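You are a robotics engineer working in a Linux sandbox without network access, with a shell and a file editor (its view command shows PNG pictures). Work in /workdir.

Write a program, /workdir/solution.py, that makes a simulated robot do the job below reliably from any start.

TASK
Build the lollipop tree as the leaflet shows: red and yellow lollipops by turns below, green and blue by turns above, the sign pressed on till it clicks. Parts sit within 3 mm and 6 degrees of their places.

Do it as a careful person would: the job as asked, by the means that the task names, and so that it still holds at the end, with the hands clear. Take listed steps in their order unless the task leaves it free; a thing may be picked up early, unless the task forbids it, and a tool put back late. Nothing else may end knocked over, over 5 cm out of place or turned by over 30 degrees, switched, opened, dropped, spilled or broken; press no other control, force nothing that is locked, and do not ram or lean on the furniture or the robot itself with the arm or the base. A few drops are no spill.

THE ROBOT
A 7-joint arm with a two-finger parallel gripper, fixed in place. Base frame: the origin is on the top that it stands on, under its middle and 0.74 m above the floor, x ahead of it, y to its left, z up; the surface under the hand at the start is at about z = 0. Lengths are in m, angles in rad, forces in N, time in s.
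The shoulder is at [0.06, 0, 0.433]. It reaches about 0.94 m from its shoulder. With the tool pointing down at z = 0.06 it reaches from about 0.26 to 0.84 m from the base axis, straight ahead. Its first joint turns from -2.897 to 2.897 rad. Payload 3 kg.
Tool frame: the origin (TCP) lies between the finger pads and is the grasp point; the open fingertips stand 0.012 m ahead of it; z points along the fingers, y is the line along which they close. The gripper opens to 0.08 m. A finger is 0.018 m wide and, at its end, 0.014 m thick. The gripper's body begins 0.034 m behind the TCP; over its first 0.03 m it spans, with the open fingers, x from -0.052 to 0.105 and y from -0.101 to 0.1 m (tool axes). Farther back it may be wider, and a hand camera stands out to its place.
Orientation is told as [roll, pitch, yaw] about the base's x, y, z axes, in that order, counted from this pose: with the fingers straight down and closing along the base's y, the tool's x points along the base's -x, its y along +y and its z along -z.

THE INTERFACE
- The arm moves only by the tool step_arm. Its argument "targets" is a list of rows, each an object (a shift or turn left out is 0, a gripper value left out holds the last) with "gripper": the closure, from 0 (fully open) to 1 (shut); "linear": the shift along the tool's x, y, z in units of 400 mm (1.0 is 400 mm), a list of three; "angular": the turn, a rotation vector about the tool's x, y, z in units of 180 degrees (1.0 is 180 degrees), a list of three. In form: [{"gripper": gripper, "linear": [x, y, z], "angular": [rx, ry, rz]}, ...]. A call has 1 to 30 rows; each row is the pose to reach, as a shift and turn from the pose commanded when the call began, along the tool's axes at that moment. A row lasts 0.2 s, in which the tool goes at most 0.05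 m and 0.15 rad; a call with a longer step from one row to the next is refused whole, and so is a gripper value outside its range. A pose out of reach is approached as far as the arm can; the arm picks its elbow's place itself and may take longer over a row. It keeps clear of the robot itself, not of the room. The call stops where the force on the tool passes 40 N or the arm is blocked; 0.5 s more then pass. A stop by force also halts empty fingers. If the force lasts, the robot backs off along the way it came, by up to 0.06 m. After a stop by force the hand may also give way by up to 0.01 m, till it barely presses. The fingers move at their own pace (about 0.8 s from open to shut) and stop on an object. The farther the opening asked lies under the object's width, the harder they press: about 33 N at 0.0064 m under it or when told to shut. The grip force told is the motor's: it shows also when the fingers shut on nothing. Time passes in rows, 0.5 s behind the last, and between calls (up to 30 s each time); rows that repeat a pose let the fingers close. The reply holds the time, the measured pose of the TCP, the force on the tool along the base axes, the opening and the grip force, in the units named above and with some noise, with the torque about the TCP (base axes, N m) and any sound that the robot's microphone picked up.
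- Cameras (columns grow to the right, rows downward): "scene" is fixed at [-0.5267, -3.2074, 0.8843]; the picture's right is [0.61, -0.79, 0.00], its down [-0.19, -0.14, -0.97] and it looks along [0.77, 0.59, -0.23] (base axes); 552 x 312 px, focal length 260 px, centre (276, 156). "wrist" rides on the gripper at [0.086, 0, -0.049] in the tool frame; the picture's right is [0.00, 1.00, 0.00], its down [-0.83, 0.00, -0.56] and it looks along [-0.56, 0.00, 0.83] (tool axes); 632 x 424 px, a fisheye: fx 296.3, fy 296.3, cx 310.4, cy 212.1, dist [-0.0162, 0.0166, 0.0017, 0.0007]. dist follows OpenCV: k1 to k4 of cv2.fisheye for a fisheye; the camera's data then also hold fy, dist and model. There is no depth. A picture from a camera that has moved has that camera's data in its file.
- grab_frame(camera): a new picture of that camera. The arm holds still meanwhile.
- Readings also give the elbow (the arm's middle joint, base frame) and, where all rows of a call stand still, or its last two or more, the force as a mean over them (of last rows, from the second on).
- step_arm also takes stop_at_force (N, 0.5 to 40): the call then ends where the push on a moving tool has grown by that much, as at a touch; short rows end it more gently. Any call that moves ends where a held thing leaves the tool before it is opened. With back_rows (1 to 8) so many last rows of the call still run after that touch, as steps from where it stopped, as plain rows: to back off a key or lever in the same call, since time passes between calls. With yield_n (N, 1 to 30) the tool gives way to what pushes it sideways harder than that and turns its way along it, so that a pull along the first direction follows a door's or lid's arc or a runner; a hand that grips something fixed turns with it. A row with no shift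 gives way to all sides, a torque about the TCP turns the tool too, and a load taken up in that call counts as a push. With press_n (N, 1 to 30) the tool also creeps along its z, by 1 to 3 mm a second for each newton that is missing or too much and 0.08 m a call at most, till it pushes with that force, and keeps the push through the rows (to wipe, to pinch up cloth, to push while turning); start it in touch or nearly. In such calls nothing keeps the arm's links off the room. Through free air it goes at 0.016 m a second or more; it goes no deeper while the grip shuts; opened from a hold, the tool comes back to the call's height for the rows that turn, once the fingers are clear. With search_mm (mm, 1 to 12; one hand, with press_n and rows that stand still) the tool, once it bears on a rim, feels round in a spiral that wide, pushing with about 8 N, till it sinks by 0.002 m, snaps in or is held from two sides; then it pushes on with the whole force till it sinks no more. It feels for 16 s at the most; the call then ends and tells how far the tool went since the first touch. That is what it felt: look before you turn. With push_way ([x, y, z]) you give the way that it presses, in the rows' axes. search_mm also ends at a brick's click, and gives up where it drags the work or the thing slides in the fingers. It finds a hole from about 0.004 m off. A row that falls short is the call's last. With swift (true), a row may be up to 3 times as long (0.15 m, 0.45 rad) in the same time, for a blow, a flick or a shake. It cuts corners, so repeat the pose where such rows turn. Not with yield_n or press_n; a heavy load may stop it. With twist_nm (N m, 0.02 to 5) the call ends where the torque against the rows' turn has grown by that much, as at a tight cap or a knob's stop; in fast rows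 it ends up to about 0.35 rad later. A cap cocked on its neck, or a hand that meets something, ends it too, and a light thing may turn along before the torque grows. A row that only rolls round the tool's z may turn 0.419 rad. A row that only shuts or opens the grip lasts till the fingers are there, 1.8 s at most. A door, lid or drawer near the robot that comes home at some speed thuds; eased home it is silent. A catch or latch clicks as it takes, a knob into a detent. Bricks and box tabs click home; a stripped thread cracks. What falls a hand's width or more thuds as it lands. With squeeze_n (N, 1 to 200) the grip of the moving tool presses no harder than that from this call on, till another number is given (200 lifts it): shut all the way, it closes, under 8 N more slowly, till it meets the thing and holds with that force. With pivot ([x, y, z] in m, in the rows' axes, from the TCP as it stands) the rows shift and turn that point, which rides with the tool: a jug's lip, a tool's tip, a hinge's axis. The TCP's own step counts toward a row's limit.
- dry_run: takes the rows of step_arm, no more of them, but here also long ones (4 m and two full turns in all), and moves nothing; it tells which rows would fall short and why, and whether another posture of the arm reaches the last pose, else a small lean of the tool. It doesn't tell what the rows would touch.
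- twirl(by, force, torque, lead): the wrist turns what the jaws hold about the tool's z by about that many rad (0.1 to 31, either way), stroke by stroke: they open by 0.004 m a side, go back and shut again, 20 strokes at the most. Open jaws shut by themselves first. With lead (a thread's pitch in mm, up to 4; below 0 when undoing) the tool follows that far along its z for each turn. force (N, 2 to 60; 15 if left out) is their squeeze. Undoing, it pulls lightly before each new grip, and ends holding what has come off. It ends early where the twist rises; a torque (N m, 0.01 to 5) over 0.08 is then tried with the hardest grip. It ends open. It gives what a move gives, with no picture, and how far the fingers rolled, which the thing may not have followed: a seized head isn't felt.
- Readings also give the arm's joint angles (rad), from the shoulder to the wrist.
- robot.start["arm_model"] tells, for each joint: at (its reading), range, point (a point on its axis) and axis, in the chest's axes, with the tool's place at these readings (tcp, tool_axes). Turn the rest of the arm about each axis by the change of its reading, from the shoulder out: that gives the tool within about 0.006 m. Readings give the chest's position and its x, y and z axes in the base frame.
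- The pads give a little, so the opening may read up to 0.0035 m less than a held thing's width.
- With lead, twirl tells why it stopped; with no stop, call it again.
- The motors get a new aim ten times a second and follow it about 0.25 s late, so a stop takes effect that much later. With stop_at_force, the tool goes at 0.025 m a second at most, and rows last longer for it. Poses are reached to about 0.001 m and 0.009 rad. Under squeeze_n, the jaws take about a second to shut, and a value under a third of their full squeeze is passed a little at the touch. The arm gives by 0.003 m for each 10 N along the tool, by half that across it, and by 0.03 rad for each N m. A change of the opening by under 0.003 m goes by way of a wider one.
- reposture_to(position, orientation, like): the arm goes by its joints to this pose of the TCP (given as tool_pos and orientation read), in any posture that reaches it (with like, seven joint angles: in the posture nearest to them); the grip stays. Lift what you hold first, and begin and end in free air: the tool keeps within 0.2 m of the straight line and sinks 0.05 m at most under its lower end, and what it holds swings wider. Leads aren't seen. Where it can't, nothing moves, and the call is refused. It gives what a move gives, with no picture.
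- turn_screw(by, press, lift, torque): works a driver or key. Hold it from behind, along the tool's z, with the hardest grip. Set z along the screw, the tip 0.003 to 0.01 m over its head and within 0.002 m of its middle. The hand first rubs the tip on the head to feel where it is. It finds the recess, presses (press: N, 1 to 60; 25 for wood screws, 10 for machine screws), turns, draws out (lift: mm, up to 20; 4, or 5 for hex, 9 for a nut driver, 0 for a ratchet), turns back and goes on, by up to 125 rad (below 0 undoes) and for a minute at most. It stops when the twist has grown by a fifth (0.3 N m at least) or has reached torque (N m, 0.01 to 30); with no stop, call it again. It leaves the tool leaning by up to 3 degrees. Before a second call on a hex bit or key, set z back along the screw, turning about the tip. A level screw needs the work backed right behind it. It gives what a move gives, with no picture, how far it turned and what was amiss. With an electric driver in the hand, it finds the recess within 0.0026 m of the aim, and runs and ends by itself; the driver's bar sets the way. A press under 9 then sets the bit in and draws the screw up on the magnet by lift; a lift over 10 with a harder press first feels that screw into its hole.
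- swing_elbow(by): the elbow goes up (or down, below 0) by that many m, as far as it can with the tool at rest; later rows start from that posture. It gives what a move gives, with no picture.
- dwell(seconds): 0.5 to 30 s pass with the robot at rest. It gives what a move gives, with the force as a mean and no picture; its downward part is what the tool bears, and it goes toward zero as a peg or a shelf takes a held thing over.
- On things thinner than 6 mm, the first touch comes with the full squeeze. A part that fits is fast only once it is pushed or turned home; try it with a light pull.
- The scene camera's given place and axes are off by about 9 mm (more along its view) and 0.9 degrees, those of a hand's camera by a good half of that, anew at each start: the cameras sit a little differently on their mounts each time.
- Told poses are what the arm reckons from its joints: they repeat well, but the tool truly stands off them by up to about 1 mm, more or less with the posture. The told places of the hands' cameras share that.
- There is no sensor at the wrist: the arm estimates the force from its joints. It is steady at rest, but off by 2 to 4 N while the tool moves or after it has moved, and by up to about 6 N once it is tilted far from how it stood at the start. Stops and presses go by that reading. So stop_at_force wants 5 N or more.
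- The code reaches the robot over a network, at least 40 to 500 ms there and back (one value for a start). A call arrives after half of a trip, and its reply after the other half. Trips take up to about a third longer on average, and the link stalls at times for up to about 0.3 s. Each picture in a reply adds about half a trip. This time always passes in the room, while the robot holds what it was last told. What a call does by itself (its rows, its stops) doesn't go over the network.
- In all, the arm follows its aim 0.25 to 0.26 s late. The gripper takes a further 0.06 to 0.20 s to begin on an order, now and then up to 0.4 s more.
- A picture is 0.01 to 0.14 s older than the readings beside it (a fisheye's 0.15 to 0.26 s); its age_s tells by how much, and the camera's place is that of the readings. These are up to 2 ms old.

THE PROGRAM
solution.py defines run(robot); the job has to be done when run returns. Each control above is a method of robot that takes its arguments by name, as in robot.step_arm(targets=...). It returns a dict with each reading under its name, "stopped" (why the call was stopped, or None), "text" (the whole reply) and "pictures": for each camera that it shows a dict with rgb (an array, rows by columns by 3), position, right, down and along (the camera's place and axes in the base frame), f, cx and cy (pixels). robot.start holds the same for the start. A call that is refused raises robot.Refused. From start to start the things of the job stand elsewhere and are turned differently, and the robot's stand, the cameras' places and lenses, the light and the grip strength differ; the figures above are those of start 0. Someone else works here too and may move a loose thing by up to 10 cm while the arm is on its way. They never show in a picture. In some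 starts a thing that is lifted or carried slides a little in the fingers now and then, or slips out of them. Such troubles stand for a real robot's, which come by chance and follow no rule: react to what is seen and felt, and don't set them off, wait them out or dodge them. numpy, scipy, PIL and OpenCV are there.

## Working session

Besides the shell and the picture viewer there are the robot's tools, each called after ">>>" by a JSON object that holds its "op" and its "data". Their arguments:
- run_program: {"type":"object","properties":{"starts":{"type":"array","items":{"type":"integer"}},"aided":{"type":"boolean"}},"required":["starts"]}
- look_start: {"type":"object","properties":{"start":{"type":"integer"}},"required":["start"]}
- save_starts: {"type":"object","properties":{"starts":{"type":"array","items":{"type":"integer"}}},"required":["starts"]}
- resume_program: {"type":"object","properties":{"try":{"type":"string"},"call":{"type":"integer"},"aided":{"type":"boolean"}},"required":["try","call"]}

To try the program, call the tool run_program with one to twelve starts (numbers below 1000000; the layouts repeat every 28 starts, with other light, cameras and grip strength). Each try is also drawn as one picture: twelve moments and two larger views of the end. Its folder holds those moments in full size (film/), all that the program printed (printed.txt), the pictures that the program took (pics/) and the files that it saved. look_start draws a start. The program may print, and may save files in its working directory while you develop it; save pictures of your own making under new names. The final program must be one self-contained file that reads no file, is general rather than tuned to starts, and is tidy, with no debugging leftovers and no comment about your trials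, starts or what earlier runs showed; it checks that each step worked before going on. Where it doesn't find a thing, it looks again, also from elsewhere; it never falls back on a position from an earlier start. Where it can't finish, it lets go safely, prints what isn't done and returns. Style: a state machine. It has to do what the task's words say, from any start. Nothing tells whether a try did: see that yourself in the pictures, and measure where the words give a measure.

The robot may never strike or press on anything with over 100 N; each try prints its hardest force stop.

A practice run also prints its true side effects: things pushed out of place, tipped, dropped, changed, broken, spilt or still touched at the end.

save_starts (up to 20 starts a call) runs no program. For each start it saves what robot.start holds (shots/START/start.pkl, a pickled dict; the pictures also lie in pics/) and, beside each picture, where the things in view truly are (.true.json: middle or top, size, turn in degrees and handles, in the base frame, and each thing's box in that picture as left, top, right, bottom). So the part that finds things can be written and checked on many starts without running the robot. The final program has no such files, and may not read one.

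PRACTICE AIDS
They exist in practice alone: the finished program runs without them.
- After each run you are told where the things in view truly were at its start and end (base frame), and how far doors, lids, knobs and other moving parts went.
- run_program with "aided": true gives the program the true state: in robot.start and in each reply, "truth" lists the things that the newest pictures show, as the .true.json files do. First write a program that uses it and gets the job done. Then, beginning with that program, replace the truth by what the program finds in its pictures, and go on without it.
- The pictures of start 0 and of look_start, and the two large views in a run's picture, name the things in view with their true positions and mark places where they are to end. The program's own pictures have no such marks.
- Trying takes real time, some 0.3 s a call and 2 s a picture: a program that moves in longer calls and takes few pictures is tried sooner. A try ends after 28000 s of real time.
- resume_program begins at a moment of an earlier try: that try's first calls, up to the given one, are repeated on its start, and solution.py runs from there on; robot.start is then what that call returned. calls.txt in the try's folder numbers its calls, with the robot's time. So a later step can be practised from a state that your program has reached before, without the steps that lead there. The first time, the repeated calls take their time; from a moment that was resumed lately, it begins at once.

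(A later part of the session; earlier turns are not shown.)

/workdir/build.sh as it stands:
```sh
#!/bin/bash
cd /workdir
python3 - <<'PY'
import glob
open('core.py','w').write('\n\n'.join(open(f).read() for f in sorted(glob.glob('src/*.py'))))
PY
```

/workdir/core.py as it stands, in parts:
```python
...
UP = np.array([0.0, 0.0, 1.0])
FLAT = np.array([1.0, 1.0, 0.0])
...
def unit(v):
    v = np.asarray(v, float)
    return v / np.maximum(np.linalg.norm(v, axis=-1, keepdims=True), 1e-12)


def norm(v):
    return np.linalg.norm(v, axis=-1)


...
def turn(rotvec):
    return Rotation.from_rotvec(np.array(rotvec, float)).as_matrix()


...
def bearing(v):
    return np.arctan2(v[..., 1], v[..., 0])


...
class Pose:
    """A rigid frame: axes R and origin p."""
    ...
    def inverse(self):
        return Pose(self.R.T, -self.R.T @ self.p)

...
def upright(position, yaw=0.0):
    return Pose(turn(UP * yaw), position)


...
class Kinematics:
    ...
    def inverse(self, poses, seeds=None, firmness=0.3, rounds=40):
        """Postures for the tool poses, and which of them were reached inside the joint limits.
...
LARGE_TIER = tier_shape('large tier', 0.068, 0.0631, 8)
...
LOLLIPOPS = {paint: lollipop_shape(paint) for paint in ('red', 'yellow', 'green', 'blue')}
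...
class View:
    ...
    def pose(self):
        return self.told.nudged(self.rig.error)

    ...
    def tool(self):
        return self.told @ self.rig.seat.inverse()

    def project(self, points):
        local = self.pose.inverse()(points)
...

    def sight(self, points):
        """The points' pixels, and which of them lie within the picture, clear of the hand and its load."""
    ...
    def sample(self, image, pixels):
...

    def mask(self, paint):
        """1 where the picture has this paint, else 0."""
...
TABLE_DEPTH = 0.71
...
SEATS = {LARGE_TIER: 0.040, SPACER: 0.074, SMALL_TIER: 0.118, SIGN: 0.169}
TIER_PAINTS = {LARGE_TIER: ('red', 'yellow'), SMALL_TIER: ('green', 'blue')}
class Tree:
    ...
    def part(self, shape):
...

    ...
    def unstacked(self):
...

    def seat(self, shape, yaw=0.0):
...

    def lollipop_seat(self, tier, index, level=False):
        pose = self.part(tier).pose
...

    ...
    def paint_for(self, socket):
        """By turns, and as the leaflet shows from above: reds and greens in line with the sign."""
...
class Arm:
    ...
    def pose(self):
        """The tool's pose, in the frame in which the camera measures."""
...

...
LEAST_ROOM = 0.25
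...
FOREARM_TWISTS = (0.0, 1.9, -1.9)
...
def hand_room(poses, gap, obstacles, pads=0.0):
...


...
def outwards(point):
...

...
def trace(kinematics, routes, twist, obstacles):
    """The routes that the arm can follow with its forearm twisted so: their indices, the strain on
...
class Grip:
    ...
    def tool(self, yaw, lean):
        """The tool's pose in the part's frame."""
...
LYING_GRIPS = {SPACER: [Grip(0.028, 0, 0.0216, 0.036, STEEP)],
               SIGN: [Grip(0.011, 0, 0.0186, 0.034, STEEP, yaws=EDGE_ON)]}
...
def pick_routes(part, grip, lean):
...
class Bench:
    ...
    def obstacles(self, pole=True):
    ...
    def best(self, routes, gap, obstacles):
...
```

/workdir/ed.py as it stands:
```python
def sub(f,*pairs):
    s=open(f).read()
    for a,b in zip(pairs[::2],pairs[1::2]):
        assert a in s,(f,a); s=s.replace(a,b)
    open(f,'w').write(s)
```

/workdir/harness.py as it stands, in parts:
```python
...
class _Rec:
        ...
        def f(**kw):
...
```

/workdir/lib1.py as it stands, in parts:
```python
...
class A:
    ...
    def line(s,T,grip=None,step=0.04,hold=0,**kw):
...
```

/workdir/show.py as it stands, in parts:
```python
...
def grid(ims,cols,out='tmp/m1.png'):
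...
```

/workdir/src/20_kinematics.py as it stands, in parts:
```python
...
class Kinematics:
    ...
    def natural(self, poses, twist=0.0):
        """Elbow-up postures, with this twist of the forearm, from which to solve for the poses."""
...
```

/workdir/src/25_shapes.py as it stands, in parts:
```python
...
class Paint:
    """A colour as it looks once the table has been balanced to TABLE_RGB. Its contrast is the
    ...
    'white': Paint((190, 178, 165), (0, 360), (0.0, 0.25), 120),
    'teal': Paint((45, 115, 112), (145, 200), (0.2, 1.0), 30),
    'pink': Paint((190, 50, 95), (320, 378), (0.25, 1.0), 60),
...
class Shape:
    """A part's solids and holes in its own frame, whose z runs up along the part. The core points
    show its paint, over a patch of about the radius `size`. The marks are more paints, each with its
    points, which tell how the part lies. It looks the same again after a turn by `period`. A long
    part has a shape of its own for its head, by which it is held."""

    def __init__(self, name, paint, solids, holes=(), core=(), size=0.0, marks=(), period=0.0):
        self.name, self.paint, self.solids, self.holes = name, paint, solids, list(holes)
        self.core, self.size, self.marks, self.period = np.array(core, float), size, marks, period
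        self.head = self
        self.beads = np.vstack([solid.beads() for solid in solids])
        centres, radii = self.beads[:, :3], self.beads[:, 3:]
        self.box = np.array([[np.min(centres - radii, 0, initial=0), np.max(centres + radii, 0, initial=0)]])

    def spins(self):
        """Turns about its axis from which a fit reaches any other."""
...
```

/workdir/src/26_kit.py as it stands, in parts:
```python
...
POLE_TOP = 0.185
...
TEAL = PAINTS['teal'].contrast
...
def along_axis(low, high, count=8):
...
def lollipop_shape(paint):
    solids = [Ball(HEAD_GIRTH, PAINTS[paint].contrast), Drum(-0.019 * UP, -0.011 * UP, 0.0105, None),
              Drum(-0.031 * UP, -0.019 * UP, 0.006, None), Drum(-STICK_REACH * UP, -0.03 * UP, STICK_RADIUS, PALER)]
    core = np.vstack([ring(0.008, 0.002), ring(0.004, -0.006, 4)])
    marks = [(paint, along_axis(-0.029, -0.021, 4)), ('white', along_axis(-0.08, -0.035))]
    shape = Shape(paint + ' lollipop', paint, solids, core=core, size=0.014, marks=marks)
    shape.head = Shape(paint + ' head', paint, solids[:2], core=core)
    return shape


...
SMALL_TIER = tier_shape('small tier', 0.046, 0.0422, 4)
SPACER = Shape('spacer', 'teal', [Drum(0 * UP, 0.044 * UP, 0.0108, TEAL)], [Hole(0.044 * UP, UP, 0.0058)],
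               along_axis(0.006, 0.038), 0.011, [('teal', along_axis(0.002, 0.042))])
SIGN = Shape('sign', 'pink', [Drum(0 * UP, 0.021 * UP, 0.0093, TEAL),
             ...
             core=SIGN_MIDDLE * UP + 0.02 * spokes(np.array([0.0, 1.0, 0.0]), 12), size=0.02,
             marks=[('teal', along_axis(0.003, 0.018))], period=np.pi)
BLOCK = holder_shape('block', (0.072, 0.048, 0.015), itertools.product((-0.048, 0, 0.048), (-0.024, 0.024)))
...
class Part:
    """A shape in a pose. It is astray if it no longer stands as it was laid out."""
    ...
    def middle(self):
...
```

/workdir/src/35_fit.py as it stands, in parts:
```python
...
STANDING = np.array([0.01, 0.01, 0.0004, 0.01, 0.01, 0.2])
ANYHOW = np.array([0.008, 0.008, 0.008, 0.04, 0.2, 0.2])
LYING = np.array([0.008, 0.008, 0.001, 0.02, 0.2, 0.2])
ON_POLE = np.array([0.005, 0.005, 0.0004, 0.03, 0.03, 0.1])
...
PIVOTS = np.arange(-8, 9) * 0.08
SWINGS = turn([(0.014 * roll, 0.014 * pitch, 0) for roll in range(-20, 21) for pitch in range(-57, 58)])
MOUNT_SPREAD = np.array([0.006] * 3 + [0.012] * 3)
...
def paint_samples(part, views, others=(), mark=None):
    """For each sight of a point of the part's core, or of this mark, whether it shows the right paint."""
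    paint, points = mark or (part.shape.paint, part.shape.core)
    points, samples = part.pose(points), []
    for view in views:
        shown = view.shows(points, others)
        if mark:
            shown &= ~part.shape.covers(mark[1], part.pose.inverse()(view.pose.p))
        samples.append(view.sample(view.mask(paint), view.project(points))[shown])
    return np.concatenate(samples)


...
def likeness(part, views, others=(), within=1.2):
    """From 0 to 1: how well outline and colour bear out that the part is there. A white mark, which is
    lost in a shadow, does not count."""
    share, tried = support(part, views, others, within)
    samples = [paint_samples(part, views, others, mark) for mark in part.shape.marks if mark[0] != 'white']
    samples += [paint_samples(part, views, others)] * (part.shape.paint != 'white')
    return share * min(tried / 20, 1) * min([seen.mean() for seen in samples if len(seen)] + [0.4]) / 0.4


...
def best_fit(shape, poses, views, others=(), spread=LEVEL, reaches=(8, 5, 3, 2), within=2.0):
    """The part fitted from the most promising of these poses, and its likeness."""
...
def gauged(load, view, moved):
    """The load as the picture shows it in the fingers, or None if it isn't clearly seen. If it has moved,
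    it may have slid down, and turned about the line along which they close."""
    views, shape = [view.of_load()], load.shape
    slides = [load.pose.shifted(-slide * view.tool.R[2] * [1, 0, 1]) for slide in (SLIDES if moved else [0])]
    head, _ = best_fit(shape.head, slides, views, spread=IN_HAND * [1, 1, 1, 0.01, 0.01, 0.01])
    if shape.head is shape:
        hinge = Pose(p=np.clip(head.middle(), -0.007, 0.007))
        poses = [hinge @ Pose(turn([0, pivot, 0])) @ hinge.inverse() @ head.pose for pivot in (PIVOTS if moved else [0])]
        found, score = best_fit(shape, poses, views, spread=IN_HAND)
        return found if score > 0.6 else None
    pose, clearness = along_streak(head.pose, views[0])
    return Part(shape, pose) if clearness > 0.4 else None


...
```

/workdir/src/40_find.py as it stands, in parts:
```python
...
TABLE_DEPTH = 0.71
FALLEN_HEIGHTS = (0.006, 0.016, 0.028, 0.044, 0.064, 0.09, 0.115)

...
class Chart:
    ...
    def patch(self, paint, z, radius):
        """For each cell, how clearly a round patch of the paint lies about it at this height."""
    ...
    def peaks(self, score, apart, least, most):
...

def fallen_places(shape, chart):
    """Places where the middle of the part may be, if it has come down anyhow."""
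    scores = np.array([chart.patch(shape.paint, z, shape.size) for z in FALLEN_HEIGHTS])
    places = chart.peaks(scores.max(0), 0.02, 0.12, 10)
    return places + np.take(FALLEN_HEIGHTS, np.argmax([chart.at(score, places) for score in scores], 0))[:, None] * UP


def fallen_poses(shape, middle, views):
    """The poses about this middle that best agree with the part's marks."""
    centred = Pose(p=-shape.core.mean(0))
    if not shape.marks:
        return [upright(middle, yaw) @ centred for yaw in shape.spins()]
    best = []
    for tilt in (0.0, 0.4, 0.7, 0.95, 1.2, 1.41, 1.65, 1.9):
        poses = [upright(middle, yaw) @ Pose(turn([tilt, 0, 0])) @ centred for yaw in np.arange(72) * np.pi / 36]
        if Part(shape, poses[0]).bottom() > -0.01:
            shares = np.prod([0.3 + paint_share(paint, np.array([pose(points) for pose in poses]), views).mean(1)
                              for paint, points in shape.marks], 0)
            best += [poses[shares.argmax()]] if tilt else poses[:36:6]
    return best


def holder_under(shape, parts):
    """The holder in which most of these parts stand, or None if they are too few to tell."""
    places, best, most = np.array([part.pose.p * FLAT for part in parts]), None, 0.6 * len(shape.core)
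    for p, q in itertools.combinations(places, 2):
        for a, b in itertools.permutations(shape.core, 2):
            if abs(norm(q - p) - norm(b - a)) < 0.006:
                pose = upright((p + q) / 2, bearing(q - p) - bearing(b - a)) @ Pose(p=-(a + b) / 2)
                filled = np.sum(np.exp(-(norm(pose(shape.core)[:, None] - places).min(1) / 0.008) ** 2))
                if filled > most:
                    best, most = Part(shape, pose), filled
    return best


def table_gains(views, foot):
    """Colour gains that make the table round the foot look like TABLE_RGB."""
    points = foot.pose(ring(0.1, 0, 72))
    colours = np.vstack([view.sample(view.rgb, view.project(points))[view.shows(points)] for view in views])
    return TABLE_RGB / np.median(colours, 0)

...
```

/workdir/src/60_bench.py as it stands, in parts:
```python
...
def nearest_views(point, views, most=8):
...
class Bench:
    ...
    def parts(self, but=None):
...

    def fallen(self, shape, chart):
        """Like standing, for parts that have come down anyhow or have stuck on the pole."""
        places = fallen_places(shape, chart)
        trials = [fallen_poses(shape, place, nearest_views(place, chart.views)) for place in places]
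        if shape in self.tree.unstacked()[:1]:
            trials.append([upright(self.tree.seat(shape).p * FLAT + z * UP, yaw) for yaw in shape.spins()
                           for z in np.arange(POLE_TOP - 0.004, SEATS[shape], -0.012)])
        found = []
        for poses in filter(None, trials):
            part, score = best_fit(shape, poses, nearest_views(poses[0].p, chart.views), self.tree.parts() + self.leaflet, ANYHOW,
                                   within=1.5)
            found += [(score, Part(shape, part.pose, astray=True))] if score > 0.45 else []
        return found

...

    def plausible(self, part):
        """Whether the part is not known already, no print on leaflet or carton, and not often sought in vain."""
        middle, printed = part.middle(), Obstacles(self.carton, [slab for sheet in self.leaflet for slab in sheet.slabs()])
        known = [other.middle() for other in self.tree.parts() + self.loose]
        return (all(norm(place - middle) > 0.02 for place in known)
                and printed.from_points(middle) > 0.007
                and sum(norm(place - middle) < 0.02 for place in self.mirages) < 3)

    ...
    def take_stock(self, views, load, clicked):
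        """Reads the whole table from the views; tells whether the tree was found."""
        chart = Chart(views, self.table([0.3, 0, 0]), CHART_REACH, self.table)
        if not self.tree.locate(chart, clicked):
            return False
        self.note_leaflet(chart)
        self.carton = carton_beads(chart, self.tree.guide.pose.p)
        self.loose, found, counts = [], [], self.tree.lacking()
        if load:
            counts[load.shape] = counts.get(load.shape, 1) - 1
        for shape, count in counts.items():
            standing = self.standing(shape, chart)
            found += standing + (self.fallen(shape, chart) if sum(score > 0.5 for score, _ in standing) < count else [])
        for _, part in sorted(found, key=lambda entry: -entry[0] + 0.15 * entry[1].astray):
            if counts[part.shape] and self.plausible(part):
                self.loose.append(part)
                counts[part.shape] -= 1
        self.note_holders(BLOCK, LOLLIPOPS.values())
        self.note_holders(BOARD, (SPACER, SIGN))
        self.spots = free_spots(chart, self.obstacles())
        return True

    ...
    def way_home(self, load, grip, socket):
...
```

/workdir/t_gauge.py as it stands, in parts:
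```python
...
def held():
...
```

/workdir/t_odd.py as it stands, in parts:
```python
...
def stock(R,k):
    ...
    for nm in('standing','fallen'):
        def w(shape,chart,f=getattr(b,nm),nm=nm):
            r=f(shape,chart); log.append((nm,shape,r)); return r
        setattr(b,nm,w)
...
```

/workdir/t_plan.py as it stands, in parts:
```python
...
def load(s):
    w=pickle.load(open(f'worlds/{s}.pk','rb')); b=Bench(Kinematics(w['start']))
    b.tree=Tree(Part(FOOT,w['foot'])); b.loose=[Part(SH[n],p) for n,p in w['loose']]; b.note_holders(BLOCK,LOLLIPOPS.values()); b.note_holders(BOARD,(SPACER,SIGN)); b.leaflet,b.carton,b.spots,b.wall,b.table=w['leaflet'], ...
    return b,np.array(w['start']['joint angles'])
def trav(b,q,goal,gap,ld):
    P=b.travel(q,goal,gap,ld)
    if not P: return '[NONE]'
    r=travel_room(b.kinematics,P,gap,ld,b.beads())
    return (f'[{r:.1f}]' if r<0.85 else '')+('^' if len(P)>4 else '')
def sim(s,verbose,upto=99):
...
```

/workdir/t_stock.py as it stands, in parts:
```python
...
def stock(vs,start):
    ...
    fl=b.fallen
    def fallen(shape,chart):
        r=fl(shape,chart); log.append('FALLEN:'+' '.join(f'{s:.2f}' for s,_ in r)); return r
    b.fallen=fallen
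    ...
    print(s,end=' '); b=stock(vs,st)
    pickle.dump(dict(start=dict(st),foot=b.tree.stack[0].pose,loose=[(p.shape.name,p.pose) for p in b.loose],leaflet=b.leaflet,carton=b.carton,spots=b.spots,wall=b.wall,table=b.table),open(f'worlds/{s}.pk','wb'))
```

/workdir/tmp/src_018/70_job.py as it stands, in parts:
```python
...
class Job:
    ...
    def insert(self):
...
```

```bash
cd /workdir && cat > /tmp/e3.py <<'E'
import sys; sys.path.insert(0,'/workdir')
from ed import sub
sub('src/25_shapes.py','''    'teal': Paint(''','''    'pale': Paint((190, 178, 165), (0, 360), (0.0, 0.27), 50),
    'teal': Paint(''',
'''The marks are more paints, each with its
    points, which tell how the part lies. It looks the same again after a turn by `period`. A long
    part has a shape of its own for its head, by which it is held."""

    def __init__(self, name, paint, solids, holes=(), core=(), size=0.0, marks=(), period=0.0):
''','''The marks tell how the part lies: each is
    a paint, points along the axis and a radius beyond which it ends. At `rest` on a table, its middle
    has that height and its axis that tilt. It looks the same again after a turn by `period`. A long
    part has a shape of its own for its head, by which it is held."""

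    def __init__(self, name, paint, solids, holes=(), core=(), size=0.0, marks=(), rest=(0.005, 0.0), period=0.0):
''',
'''        self.head = self
''','''        self.rest, self.head = rest, self
''')
sub('src/26_kit.py',"""    marks = [(paint, along_axis(-0.029, -0.021, 4)), ('white', along_axis(-0.08, -0.035))]
    shape = Shape(paint + ' lollipop', paint, solids, core=core, size=0.014, marks=marks)
""","""    marks = [(paint, along_axis(-0.029, -0.021, 4), 0.011), ('pale', along_axis(-0.08, -0.035), 0.0055)]
    shape = Shape(paint + ' lollipop', paint, solids, core=core, size=0.014, marks=marks, rest=(0.016, 1.407))
""",
"0.0108, TEAL","0.0109, TEAL",
"[('teal', along_axis(0.002, 0.042))])","[('teal', along_axis(0.002, 0.042), 0.015)], (0.011, np.pi / 2))",
"marks=[('teal', along_axis(0.003, 0.018))], period","marks=[('teal', along_axis(0.003, 0.018), 0.014)], rest=(0.0067, 1.667), period")
sub('src/35_fit.py',"LYING = np.array([0.008, 0.008, 0.001, 0.02, 0.2, 0.2])","LYING = np.array([0.008, 0.008, 2e-5, 2e-4, 0.2, 2e-3])",
"paint, points = mark or (part.shape.paint, part.shape.core)","paint, points = mark[:2] if mark else (part.shape.paint, part.shape.core)",
"A white mark, which is\n    lost in a shadow, does not count.","A pale mark, which is\n    lost from afar, does not count.",
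"mark[0] != 'white'","mark[0] != 'pale'",
"for pivot in (PIVOTS if moved else [0])]","for pivot in PIVOTS if moved or abs(pivot) < 0.1]",
"range(-20, 21)","range(-30, 31)")
s=open('src/40_find.py').read()
a,b=s.index('def fallen_places'),s.index('def holder_under')
s=s[:a]+'''def fallen_places(shape, chart):
    """Places where the middle of the part may be, if it has come down anyhow."""
    scores = np.array([chart.patch(shape.paint, z, shape.size) for z in FALLEN_HEIGHTS])
    scores *= scores >= ndimage.maximum_filter(scores, (3, 9, 9))
    return np.vstack([chart.peaks(score, 0.02, 0.15, 5) + z * UP for score, z in zip(scores, FALLEN_HEIGHTS)])


def streak_share(paint, points, ways, radius, views):
    """Like paint_share, less what is seen at that radius on both sides of the lines along the ways."""
    seen = count = 0
    for view in views:
        (pixels, shown), beside = view.sight(points), radius * unit(np.cross(points - view.pose.p, ways))
        on, left, right = (view.sample(view.mask(paint), spots)
                           for spots in (pixels, view.project(points - beside), view.project(points + beside)))
        seen, count = seen + (on - (left + right) / 2) * shown, count + shown
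    return np.maximum(seen, 0) / np.maximum(count, min(len(views), 2))


def fallen_poses(shape, middle, tilts, views):
    """The poses about this middle, with one of these tilts, that best agree with the part's marks."""
    centred = Pose(p=-shape.core.mean(0))
    if not shape.marks:
        return [upright(middle, yaw) @ centred for yaw in shape.spins()]
    axes = Rotation.from_euler('xz', list(itertools.product(tilts, np.arange(96) * np.pi / 48))).as_matrix()
    ways, scores = axes[:, :, 2], 1.0
    for paint, points, radius in shape.marks:
        points = middle + centred(points)[:, 2:, None] * ways
        scores *= (0.2 + streak_share(paint, points, ways, radius, views).mean(0)) * (points[..., 2].min(0) > -0.003)
    tops = ndimage.maximum_filter(scores.reshape(len(tilts), -1), 7, mode=('nearest', 'wrap')).ravel()
    return [Pose(axes[k], middle) @ centred for k in np.argsort(-scores * (scores >= tops))[:3]]


def fallen_part(shape, place, views, others):
    """The part as it has come down about this place, and its likeness. Most likely it lies flat."""
    def fitted(kind, middle, tilts, spread):
        return best_fit(kind, fallen_poses(kind, middle, tilts, views), views, others, spread, within=1.5)

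    head, score = fitted(shape.head, place, FALLEN_TILTS, ANYHOW)
    if score < 0.3:
        return Part(shape, head.pose), score
    propped = (head, score) if shape.head is shape else fitted(shape, head.middle(), FALLEN_TILTS, ANYHOW)
    flat = fitted(shape, head.middle() * FLAT + shape.rest[0] * UP, shape.rest[1:], LYING)
    return flat if flat[1] > propped[1] - 0.1 else propped


'''+s[b:]
open('src/40_find.py','w').write(s)
sub('src/40_find.py','FALLEN_HEIGHTS = (0.006, 0.016, 0.028, 0.044, 0.064, 0.09, 0.115)','FALLEN_HEIGHTS = (0.006, 0.016, 0.03, 0.046, 0.064, 0.085, 0.108, 0.135, 0.165)\nFALLEN_TILTS = np.arange(0.02, 2.6, 0.07)')
s=open('src/60_bench.py').read()
a,b=s.index('    def fallen('),s.index('    def plausible')
s=s[:a]+'''    def fallen(self, shape, chart, known):
        """Like standing, for parts other than the known ones that have come down anyhow or have stuck on the pole."""
        others, found = self.tree.parts() + self.leaflet, []
        for place in fallen_places(shape, chart):
            if all(norm(part.middle() - place) > 0.02 for part in known + others):
                found.append(fallen_part(shape, place, nearest_views(place, chart.views), others))
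        if shape in self.tree.unstacked()[:1]:
            poses = [upright(self.tree.seat(shape).p * FLAT + z * UP, yaw) for yaw in shape.spins()
                     for z in np.arange(POLE_TOP - 0.004, SEATS[shape], -0.012)]
            found.append(best_fit(shape, poses, nearest_views(poses[0].p, chart.views), others, ANYHOW, within=1.5))
        return [(score, Part(shape, part.pose, astray=True)) for part, score in found if score > 0.45]

    def refind(self, part, views):
        """The loose part as these near views show it, and how well the last of them bears it out."""
        others = self.parts(but=part)
        shape, spread = (part.shape, LYING) if part.astray else (part.shape.head, STANDING)
        found, score = best_fit(shape, [part.pose], views, others, spread)
        if score < 0.8:
            spun = [part.pose @ upright((0, 0, 0), spin) for spin in shape.spins()]
            other, better = (fallen_part(shape, part.middle(), views, others) if part.astray
                             else best_fit(shape, spun, views, others, spread))
            found = other if better > score + 0.1 else found
        return found, likeness(Part(shape.head, found.pose), views[-1:], others, within=3.0)

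'''+s[b:]
open('src/60_bench.py','w').write(s)
sub('src/60_bench.py','''            found += standing + (self.fallen(shape, chart) if sum(score > 0.5 for score, _ in standing) < count else [])
''','''            sure = [part for score, part in standing if score > 0.5]
            found += standing + (self.fallen(shape, chart, sure) if len(sure) < count else [])
''')
sub('t_odd.py','''def w(shape,chart,f=getattr(b,nm),nm=nm):
            r=f(shape,chart);''','''def w(shape,chart,*a,f=getattr(b,nm),nm=nm):
            r=f(shape,chart,*a);''')
E
python3 /tmp/e3.py && ./build.sh && (OMP_NUM_THREADS=1 python3 t_one.py 026s3 9 &  OMP_NUM_THREADS=1 sh -c 'sleep 8; python3 t_one.py 026s9 -1'; wait)
```

```text
925 12 26s ['lollipop[390, -327, 10]t81']
fallen yellow lollipop [(np.float64(0.99), [404, -295, 16], [390, -326, 10], True)]
834 12 31s ['lollipop[438, 181, 24]t103', 'lollipop[391, 284, 10]t81', 'lollipop[534, 334, 10]t81', 'lollipop[240, 324, 10]t81']
fallen red lollipop [(np.float64(0.97), [359, 294, 16], [391, 284, 10], True), (np.float64(0.84), [274, 323, 16], [241, 325, 10], True), (np.float64(0.95), [408, 194, 16], [439, 181, 10], True)]
fallen yellow lollipop [(np.float64(0.86), [569, 334, 16], [535, 338, 10], True)]
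```

```bash
cd /workdir && sed -i "s/leaflet=b.leaflet,carton=b.carton,spots=b.spots,wall=b.wall/leaflet=[p.pose for p in b.leaflet],carton=b.carton,spots=b.spots,walls=b.walls/; s/def fallen(shape,chart):/def fallen(shape,chart,k):/; s/r=fl(shape,chart)/r=fl(shape,chart,k)/" t_stock.py && sed -i "s/b.leaflet,b.carton,b.spots,b.wall,b.table=w\['leaflet'\],w\['carton'\],w\['spots'\],w\['wall'\]/b.leaflet,b.carton,b.spots,b.walls,b.table=[Part(LEAFLET,p) for p in w['leaflet']],w['carton'],w['spots'],w['walls']/; s/b.beads()/b.obstacles()/" t_plan.py && ls runs | tr '\n' ' ' | cut -c1-1500; printf '%s\n' 0 1 3 6 10 11 15 18 21 27 r024s30 r024s32 r021s19 r026s14 r026s20 r026s9 r026s5 r024s35 | OMP_NUM_THREADS=1 xargs -P2 -I{} python3 t_stock.py {} 2>&1 | cut -c1-250
```

```text
002_start1 004_start0 005_start2 006_start2 007_start2 008_start0 008_start1 008_start10 008_start11 008_start15 008_start18 008_start21 008_start27 008_start3 008_start6 009_start2 010_start2 011_start2 012_start15 013_start2 014_start2 015_start2 016_start2 017_start2 018_start0 018_start1 018_start15 018_start6 019_start3 019_start6 020_start3 020_start6 021_start19 021_start3 021_start4 021_start6 022_start19 023_start19 024_start30 024_start32 024_start33 024_start35 025_start31 025_start38 025_start42 025_start55 026_start14 026_start20 026_start27 026_start3 026_start5 026_start9 
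0 True True 1.00 16 1 188 8 8s 26s lar:0.97 spa:0.98 sma:0.97 sig:0.87 red:0.93 0.90 0.90 0.79 yel:1.00 0.96 0.94 0.72 gre:0.85 0.80 blu:0.98 0.95
1 True True 1.00 16 1 294 8 8s 27s lar:0.97 spa:0.98 sma:0.99 sig:0.86 red:0.93 0.87 0.84 0.82 yel:0.99 0.98 0.90 0.88 gre:0.77 0.77 blu:0.94 0.93
3 True True 1.00 16 1 302 8 7s 21s lar:0.98 spa:1.00 sma:0.99 0.72 sig:0.99 red:0.94 0.89 0.87 0.84 0.41 yel:0.95 0.94 0.93 0.93 gre:0.82 0.80 blu:0.98 0.92
6 True True 1.00 16 1 132 8 7s 23s lar:0.97 spa:0.97 sma:0.99 0.78 sig:0.89 red:0.95 0.92 0.91 0.86 yel:1.00 1.00 0.97 0.85 gre:0.82 0.81 blu:0.98 0.97
10 True True 1.00 16 1 248 8 7s 23s lar:0.98 spa:0.99 sma:0.99 sig:0.87 red:0.91 0.90 0.90 0.87 yel:0.97 0.97 0.92 0.92 gre:0.81 0.80 blu:0.96 0.94
11 True True 1.00 16 1 172 8 7s 23s lar:0.96 spa:1.00 sma:0.98 sig:0.80 red:0.94 0.89 0.87 0.79 yel:0.98 0.95 0.89 0.80 gre:0.83 0.81 blu:0.95 0.95
15 True True 1.00 16 1 294 8 8s 26s lar:0.97 spa:0.99 sma:0.98 sig:0.71 red:0.92 0.89 0.89 0.88 0.26 yel:0.95 0.95 0.91 0.76 gre:0.80 0.79 blu:0.96 0.95
18 True True 1.00 16 1 240 8 7s 25s lar:0.98 spa:1.00 0.71 sma:0.98 sig:0.90 red:0.95 0.93 0.90 0.89 0.47 0.27 yel:0.99 0.95 0.86 0.86 gre:0.87 0.85 blu:0.96 0.91
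21 True True 1.00 16 1 248 8 8s 26s lar:0.98 spa:0.99 0.70 sma:0.97 sig:0.74 red:0.92 0.89 0.89 0.87 0.33 yel:0.99 0.93 0.89 0.81 gre:0.85 0.82 blu:0.97 0.96
27 True True 1.00 16 1 66 8 8s 26s lar:0.97 spa:0.97 sma:0.98 sig:0.93 red:0.95 0.87 0.82 0.81 yel:0.98 0.97 0.95 0.87 gre:0.86 0.78 blu:0.96 0.96
2 True True 1.00 16 1 306 8 8s 26s lar:0.98 spa:0.99 sma:0.99 sig:0.84 red:0.91 0.91 0.90 0.88 yel:0.99 0.97 0.93 0.88 gre:0.83 0.82 blu:0.95 0.94
4 True True 1.00 16 1 296 8 8s 25s lar:0.98 spa:1.00 sma:0.98 0.71 sig:0.92 red:0.93 0.92 0.88 0.87 yel:0.98 0.97 0.96 0.81 gre:0.83 0.78 blu:0.98 0.96
19 True True 1.00 16 1 318 8 8s 28s lar:0.98 spa:1.00 0.73 sma:0.98 sig:0.92 red:0.95 0.89 0.89 0.85 yel:0.99 0.95 0.94 0.81 gre:0.87 0.82 blu:1.00 0.91
14 True True 1.00 16 1 204 8 8s 29s lar:0.98 spa:0.97 sma:0.98 sig:0.95 red:0.90 0.86 0.84 0.84 0.54 yel:0.96 0.94 0.93 0.73 gre:0.84 0.80 blu:0.95 0.91
20 True True 1.00 16 1 292 8 10s 32s lar:0.97 spa:1.00 sma:0.99 sig:0.91 red:0.96 0.93 0.92 0.77 yel:0.99 0.99 0.97 0.80 gre:0.86 0.78 blu:0.97 0.94
9 True True 1.00 16 1 200 8 9s 30s lar:0.99 spa:0.99 sma:0.99 sig:0.90 red:0.93 0.90 0.83 0.82 yel:0.96 0.92 0.92 0.87 gre:0.88 0.75 blu:0.96 0.95
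5 True True 1.00 16 1 248 8 10s 33s lar:0.98 spa:0.98 sma:0.99 sig:0.81 red:0.93 0.92 0.89 0.85 yel:0.99 0.97 0.97 0.90 gre:0.86 0.82 blu:0.95 0.94
7 True True 1.00 16 1 188 8 10s 33s lar:0.99 spa:0.99 sma:0.99 0.89 sig:0.82 red:0.95 0.89 0.88 0.84 yel:0.98 0.94 0.94 0.93 gre:0.92 0.81 blu:0.96 0.95
```

```bash
cd /workdir && python3 - <<'E'
from ed import sub
sub('src/60_bench.py','if score > 0.5]\n            found += standing','if score > 0.75]\n            found += standing','0.15 * entry[1].astray','0.1 * entry[1].astray')
E
./build.sh; cat > t_ly.py <<'E'
from t_plan import *
for s in map(int,sys.argv[1:]):
    b,q=sim(s,False,4); T=b.tree; out=[]; t=time.time(); allL=b.loose
    for tier in TIER_PAINTS:
        S=[(tier,i) for i in range(len(tier.mouths))]; S.sort(key=lambda k:norm(T.lollipop_seat(*k).p)); row=[]
        P={k:T.paint_for(k) for k in S}
        b.loose=[p for p in allL if p.shape.paint in('green','blue')] if tier is LARGE_TIER else []
        base=dict(T.filled)
        for k in S:
            T.filled={**base,**{o:P[o] for o in S if o!=k}}; sh=LOLLIPOPS[P[k]]; g=LYING_GRIPS[sh][0]
            r=''
            for p in (.5,.6,.7,.8,.9,1.0,1.2):
                h=b.way_home(Part(sh,g.tool(0.0,(p,0.0)).inverse()),g,k)
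                r+='-' if not h else str(min(9,int(h.cost)))
            row.append(r)
        T.filled={**base,**P}; out.append(' '.join(row))
    print(s,*out,sep=' | ',flush=True)
E
printf '%s\n' 0 1 2 3 4 5 6 7 9 10 11 14 15 18 19 20 21 27 | OMP_NUM_THREADS=1 xargs -P2 -I{} python3 t_ly.py {} 2>&1 | sort -n
```

```text
0 | 11----- 1111111 000---- 0000000 0000000 01----- 000000- 0000--- | 111111- 0000000 000000- 0000001
1 | 000001- 0001--- 0000--- 0000000 0000--- 000000- 000---- 00----- | 1110001 000000- 0000002 000000-
2 | 00012-- 000000- 0000000 000001- 000000- 000000- 001---- 00002-- | 1110002 000000- 0000001 000000-
3 | 0000000 0000001 0000000 000001- 000000- 000000- 000---- 01----- | 0000001 0000002 0000000 000011-
4 | 0000001 0000000 0000000 00001-- 000000- 000000- 000---- 01----- | 0000001 0000001 0000000 000011-
5 | 0000001 000001- 000000- 0000000 000000- 000000- 000---- 01----- | 0000001 0000001 0000000 000011-
6 | 0000000 000000- 0000000 0012--2 0000000 000---- 01----- 0000--- | 1110001 0000000 000001- 000000-
7 | 1111111 111111- 000000- 0000000 00001-- 0000000 000000- 000002- | 111111- 0000000 000000- 0000001
9 | 1111111 11----- 0000000 000---- 0000000 000---- 000000- 00000-- | 111111- 0000001 0000000 000000-
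10 | 000000- 0000001 000000- 0000000 000000- 000000- 00001-- 00----- | 0000002 0000001 0000000 000011-
11 | 11----- 0111001 0000000 12----- 11----- 0000000 0000--- 000001- | 111000- 0000000 000000- 000000-
14 | 000000- 0000000 0000000 00001-- 0000--- 000001- 01----- 00----- | 0000001 0000012 0000000 000111-
15 | 0000001 0000000 00000-- 0000000 000012- 000112- 00----- 11----- | 1111001 0000001 0000113 000000-
18 | 000000- 000000- 0000000 000000- 000000- 000000- 0002--- 00----- | 1110001 0000000 0000002 000000-
19 | 000000- 000000- 0000000 00001-- 000000- 0000001 00001-- 000---- | 0000001 0000001 0000000 000001-
20 | 00011-- 11----- 0000--- 0000000 0000000 0000000 00001-- 000001- | 111111- 000000- 0000001 000000-
21 | 0000000 000000- 000000- 0000000 0000001 000001- 001---- 01----- | 0000001 0000012 0000000 000111-
27 | 1111101 ------- 11----- 0000000 0000000 00----- 000001- 0001--- | 1111112 000011- 0000000 000000-
```

```bash
cd /workdir && cat > t_ly2.py <<'E'
from t_plan import *
for s in map(int,sys.argv[1:]):
    b,q=sim(s,False,4); T=b.tree; out=[]; t=time.time(); sh=LOLLIPOPS['red']; g=LYING_GRIPS[sh][0]
    for i in range(8): T.filled[(LARGE_TIER,i)]='red'
    b.loose=[p for p in b.loose if p.shape.paint in('green','blue')]; O=b.obstacles()
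    for sp in b.spots:
        r=''
        for d in np.arange(-6,6)*np.pi/6:
            h=bearing(outwards(sp))+d   # heading of the tip
            p=Part(sh,upright(sp+.016*UP,h-np.pi/2)@Pose(turn([1.407,0,0])),True)
            R=b.best(pick_routes(p,g,(.6,0.0)),g.opening,O); r+='-' if not R else str(min(9,int(R.cost)))
        out.append(f'{norm(outwards(sp)):.2f}:{r}')
    print(s,*out,f'{time.time()-t:.0f}s',flush=True)
E
printf '%s\n' 0 1 2 3 4 5 6 7 9 10 11 14 15 18 19 20 21 27 | OMP_NUM_THREADS=1 xargs -P2 -I{} python3 t_ly2.py {} 2>&1 | sort -n
```

```text
0 0.43:------------ 0.36:-------110-- 0.40:------------ 0.48:-----------1 0.39:------------ 0.42:------------ 0.36:------------ 0.80:--------1--- 2s
1 0.79:------111--- 0.39:-------2---- 0.83:------212--- 0.84:-------1---- 0.73:--------1--- 0.88:------------ 0.84:------------ 0.78:------------ 5s
2 0.57:------------ 0.50:------------ 0.34:------------ 0.41:------------ 0.62:------------ 0.83:------------ 0.58:------------ 0.56:---------1-- 3s
3 0.50:-------1---- 0.41:-------2--1- 0.35:-------1--0- 0.56:--------1--- 0.35:-----1--1--- 0.57:-------2---- 0.46:------------ 0.47:----------1- 5s
4 0.41:-------2---- 0.53:------------ 0.58:------------ 0.38:-------1---- 0.48:------------ 0.86:------------ 0.57:------------ 0.34:------------ 3s
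5 0.51:-------1--00 0.44:----------11 0.55:-----1-2---- 0.57:--------1--- 0.48:--------1-1- 0.48:-0---------- 0.62:------------ 0.60:-------1---- 5s
6 0.45:------------ 0.66:------------ 0.37:------------ 0.47:------------ 0.60:------------ 0.52:------------ 0.44:------------ 0.42:-------1---- 2s
7 0.59:-----------0 0.42:------------ 0.53:1----------- 0.49:------------ 0.44:------------ 0.57:-1---------- 0.36:------------ 0.44:------------ 2s
9 0.61:---------11- 0.58:------------ 0.47:---------111 0.54:------------ 0.67:-------1101- 0.40:------------ 0.46:------------ 0.56:------------ 3s
10 0.44:-------2---- 0.38:----------1- 0.49:------------ 0.56:------------ 0.50:-------1---- 0.80:-----1211--- 0.37:------------ 0.63:------------ 4s
11 0.42:------------ 0.39:--1--------- 0.36:------------ 0.37:------------ 0.46:---0-1------ 0.53:----------1- 0.31:-------2---- 0.58:------------ 3s
14 0.39:-------1---- 0.45:-------1---- 0.32:----1------1 0.35:-------110-- 0.85:------------ 0.89:------------ 0.25:1111-------- 0.86:------------ 7s
15 0.43:-------1--0- 0.50:-------1---- 0.36:----------11 0.85:------------ 0.87:------------ 0.84:------------ 0.45:------------ 0.89:------------ 5s
18 0.50:1------1---1 0.56:--------1--- 0.41:----------0- 0.57:-----1-1---- 0.45:-1---------- 0.47:---------11- 0.85:------------ 0.61:------------ 5s
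19 0.52:------------ 0.34:-----2------ 0.58:--------1--- 0.43:-------1---- 0.59:------------ 0.48:------------ 0.38:------------ 0.66:------------ 2s
20 0.55:-1---------- 0.58:-1-------1-- 0.48:------------ 0.57:--1--------- 0.39:------------ 0.32:------------ 0.58:----------1- 0.59:------------ 3s
21 0.43:-------1--1- 0.81:----11211--- 0.48:------------ 0.44:-----1------ 0.84:-------1---- 0.39:---------1-- 0.87:------------ 0.83:------------ 5s
27 0.56:0--------000 0.84:------------ 0.59:----------11 0.50:------------ 0.37:-------1-1-- 0.43:------------ 0.85:------------ 0.29:------------ 3s
```

```bash
cd /workdir && sed -i 's/(.6,0.0)/(.9,0.0)/' t_ly2.py && printf '%s\n' 0 1 2 3 4 6 7 10 11 14 19 20 27 | OMP_NUM_THREADS=1 xargs -P2 -I{} python3 t_ly2.py {} 2>&1 | sort -n
```

```text
0 0.43:---1-------- 0.36:------------ 0.40:---------1-- 0.48:------------ 0.39:------------ 0.42:------------ 0.36:------------ 0.80:------------ 2s
1 0.79:-------102-- 0.39:-------1100- 0.83:-------22--- 0.84:------1----- 0.73:-------1001- 0.88:------------ 0.84:------------ 0.78:---11--10--- 6s
2 0.57:0-------1100 0.50:--------0110 0.34:--------1--- 0.41:------------ 0.62:1--------000 0.83:----22-2---- 0.58:----11-10--- 0.56:------------ 6s
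3 0.50:-------10110 0.41:-------1100- 0.35:-----12110-- 0.56:-----------1 0.35:-----3------ 0.57:-1---1-10--- 0.46:--1-1---1-1- 0.47:------------ 7s
4 0.41:-------1100- 0.53:--------11-1 0.58:------------ 0.38:------2--1-- 0.48:--------101- 0.86:------------ 0.57:-0------11-- 0.34:-0-0113-1001 7s
6 0.45:-----1------ 0.66:1-1--------1 0.37:---11------- 0.47:------------ 0.60:------------ 0.52:------------ 0.44:------------ 0.42:------------ 3s
7 0.59:0001-------0 0.42:-1--1------- 0.53:---0-------- 0.49:1001-------- 0.44:-------1--1- 0.57:------------ 0.36:------------ 0.44:1--------1-- 4s
10 0.44:-------11000 0.38:-------1---- 0.49:------------ 0.56:------------ 0.50:-----2-1---- 0.80:----10111--- 0.37:-0--11--101- 0.63:------------ 5s
11 0.42:-------111-1 0.39:--10-------- 0.36:-------111-- 0.37:------------ 0.46:-001-1------ 0.53:------------ 0.31:------------ 0.58:------------ 4s
14 0.39:------21111- 0.45:-------1110- 0.32:100111-11000 0.35:-----12-11-- 0.85:------------ 0.89:------------ 0.25:11113--2-110 0.86:------------ 9s
19 0.52:--------0000 0.34:------21101- 0.58:0-------1--- 0.43:----------0- 0.59:----11-00--- 0.48:--------1-1- 0.38:--------1-1- 0.66:------------ 5s
20 0.55:0-------1-00 0.58:---------10- 0.48:--------11-- 0.57:------------ 0.39:------------ 0.32:---------1-- 0.58:------------ 0.59:----11--0--- 3s
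27 0.56:1--------1-- 0.84:------------ 0.59:----------1- 0.50:------------ 0.37:------------ 0.43:------------ 0.85:------------ 0.29:------------ 2s
```

```bash
cd /workdir && cat > t_ly3.py <<'E'
from t_plan import *
ims=[]
for s in map(int,sys.argv[1:]):
    b,q=sim(s,False,4); T=b.tree; sh=LOLLIPOPS['red']; g=LYING_GRIPS[sh][0]; K=b.kinematics
    for i in range(8): T.filled[(LARGE_TIER,i)]='red'
    b.loose=[p for p in b.loose if p.shape.paint in('green','blue')]; O=b.obstacles()
    im=np.full((520,700,3),255,np.uint8); px=lambda p:(int(350-p[1]*500),int(500-p[0]*500))
    for x in O.beads: cv2.circle(im,px(x),max(1,int(x[3]*500)),(120,120,120),1)
    for R_,m,h in zip(O.axes[1:],O.middles[1:],O.halves[1:]): cv2.polylines(im,[cv2.convexHull(np.array([px(m+R_@(h*c)) for c in itertools.product((-1,1),repeat=3)]))],True,(0,100,200),1)
    for d in (0,TABLE_DEPTH): cv2.line(im,px(b.table([d,-1,0])),px(b.table([d,1,0])),(0,0,0),1)
    for k,sp in enumerate(b.spots):
        r=''
        for d in np.arange(-6,6)*np.pi/6:
            h=bearing(outwards(sp))+d
            p=Part(sh,upright(sp+.016*UP,h-np.pi/2)@Pose(turn([1.407,0,0])),True)
            Rs=pick_routes(p,g,(.9,0.0)); rooms=hand_room([x.contact for x in Rs],g.opening,O); ok=[x for x,m in zip(Rs,rooms) if m>LEAST_ROOM]
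            c='H' if not ok else 'k' if not any(K.inverse([x.contact for x in ok],K.natural([x.contact for x in ok],tw))[1].any() for tw in FOREARM_TWISTS) else 't' if not any(list(trace(K,ok,tw,O)) for tw in FOREARM_TWISTS) else 'p' if not b.best(Rs,g.opening,O) else '.'
            r+=c; cv2.line(im,px(sp),px(p.pose([0,0,-.04])),(0,200,0) if c=='.' else (0,0,255),1)
        print(s,k,r,len(Rs),np.round(rooms,1))
    ims.append(im)
show.grid(ims,2)
E
python3 t_ly3.py 0 6 | cut -c1-150; sed -n 1,77p src/20_kinematics.py
```

```text
0 0 ppH.HHHHpHtt 3 [0.4 0.4 0. ]
0 1 HHHHHHHHHHpH 3 [-0.9 -1.2 -1.1]
0 2 HHHHHHHHH.HH 3 [-0.7 -0.4 -0.6]
0 3 HHHHHHHHHHHH 3 [-1.6 -0.6 -0.5]
0 4 HHHHHHHHHHHH 3 [-1.2 -1.  -0.9]
0 5 HHHHHHHHHHHH 3 [-2.  -1.  -0.9]
0 6 HHHHHHHHHHHH 3 [-1.5 -1.2 -1.3]
0 7 kkkHtttHpkkk 3 [0.4 0.4 0.3]
6 0 HHpHH.HHHHHH 3 [-0.7 -0.8 -1.2]
6 1 .H.pHHHHHHH. 3 [0.4 0.4 0.1]
6 2 HHH..HHpHHHH 3 [-0.7 -0.5 -0.4]
6 3 HHHHHHHHHHHt 3 [0.4 0.4 0.4]
6 4 HHHHHHHHHHHH 3 [-0.6 -0.8 -0.7]
6 5 HHHHHHHHHHHH 3 [-0.8 -1.1 -0.9]
6 6 pHHHHHHHHttH 3 [-1.6 -0.9 -0.3]
6 7 HHHHHHHHHHHH 3 [-1.2 -1.  -1.1]
# ---------------------------------------------------------------- kinematics

JOINT_MARGINS = np.array([0.1, 0.1, 0.1, 0.06, 0.1, 0.06, 0.15])
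MOST_LEAN_BACK = 0.7


class Kinematics:
    """Forward and inverse kinematics of the arm, for many postures at once."""

    def __init__(self, start):
        model = start['arm_model']
        chest = Pose(np.array(start['chest axes']).T, start['chest position'])
        self.zero = np.array(model['at'])
        self.low, self.high = np.array(model['range']).T
        self.low[1] = max(self.low[1], -MOST_LEAN_BACK)
        self.points = chest(model['point'])
        self.axes = unit(np.array(model['axis']) @ chest.R.T)
        u, _, vt = np.linalg.svd(np.array(model['tool_axes']).T)
        self.tool = chest @ Pose(u @ vt, model['tcp'])
        self.skew = np.cross(np.eye(3)[None], self.axes[:, None])

    def forward(self, q):
        """Tool axes, tool places, joint points and joint axes for postures q (n x 7)."""
        change = np.atleast_2d(q) - self.zero
        n = len(change)
        R, p = np.tile(np.eye(3), (n, 1, 1)), np.zeros((n, 3))
        points, axes = np.empty((n, 7, 3)), np.empty((n, 7, 3))
        for j, K in enumerate(self.skew):
            points[:, j], axes[:, j] = R @ self.points[j] + p, R @ self.axes[j]
            angle = change[:, j, None, None]
            R = R @ (np.eye(3) + np.sin(angle) * K + (1 - np.cos(angle)) * (K @ K))
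            p = points[:, j] - R @ self.points[j]
        return R @ self.tool.R, R @ self.tool.p + p, points, axes

    def poses(self, q):
        return [Pose(R, p) for R, p in zip(*self.forward(q)[:2])]

    def natural(self, poses, twist=0.0):
        """Elbow-up postures, with this twist of the forearm, from which to solve for the poses."""
        R = np.array([pose.R for pose in poses])
        wrist = np.array([pose.p for pose in poses]) - 0.2 * R[:, :, 2]
        q = np.tile([0, 0.4, 0, 2.8, twist, 0.15, 0] if twist else [0, 0.3, 0, 2.1, 0, 0.75, 0], (len(R), 1))
        q[:, 0] = bearing(wrist - self.points[0])
        middle = (self.low[6] + self.high[6]) / 2
        q[:, 6] = middle + wrap(q[:, 0] - bearing(R[:, :, 1]) + np.pi / 2 - twist - middle)
        return q

    def strain(self, q):
        """How awkward the postures are: near a joint's limit, stretched out or twisted."""
        spare = np.minimum(q - self.low, self.high - q)
        spare[:, 3] = np.minimum(spare[:, 3], q[:, 3] - 0.45)
        return np.sum((np.maximum(0.35 - spare, 0) / 0.25) ** 2, 1) + q[:, [2, 4]] ** 2 @ [0.6, 0.1]

    def inverse(self, poses, seeds=None, firmness=0.3, rounds=40):
        """Postures for the tool poses, and which of them were reached inside the joint limits.
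        The firmness weighs the tool's turn against its place."""
        R, p = np.array([t.R for t in poses]), np.array([t.p for t in poses])
        low, high = self.low + JOINT_MARGINS, self.high - JOINT_MARGINS
        q = np.clip(self.natural(poses) if seeds is None else np.array(seeds, float), low, high)
        for k in range(rounds + 1):
            Rq, pq, points, axes = self.forward(q)
            error = np.hstack([p - pq, firmness * turn_of(R @ Rq.transpose(0, 2, 1))])
            if k == rounds:
                return q, norm(error) < 5e-4
            J = np.concatenate([np.cross(axes, pq[:, None] - points), firmness * axes], 2).transpose(0, 2, 1)
            pull = 0.5 * (np.maximum(low + 0.35 - q, 0) - np.maximum(q - high + 0.35, 0))
            pull[:, [2, 4]] -= [0.3, 0.1] * q[:, [2, 4]]
            pull *= k < rounds - 8
            free = np.ones_like(q)
            for _ in range(2):
                Jf, wish = J * free[:, None], pull * free
                rest = error - (Jf @ wish[..., None])[..., 0]
                gain = np.linalg.solve(Jf @ Jf.transpose(0, 2, 1) + 2e-4 * np.eye(6), rest[..., None])
                step = wish + (Jf.transpose(0, 2, 1) @ gain)[..., 0]
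                free = free * ~(((q <= low) & (step < 0)) | ((q >= high) & (step > 0)))
            step *= np.minimum(1, 0.4 / np.maximum(np.abs(step).max(1, keepdims=True), 1e-9))
            q = np.clip(q + step, low, high)
```

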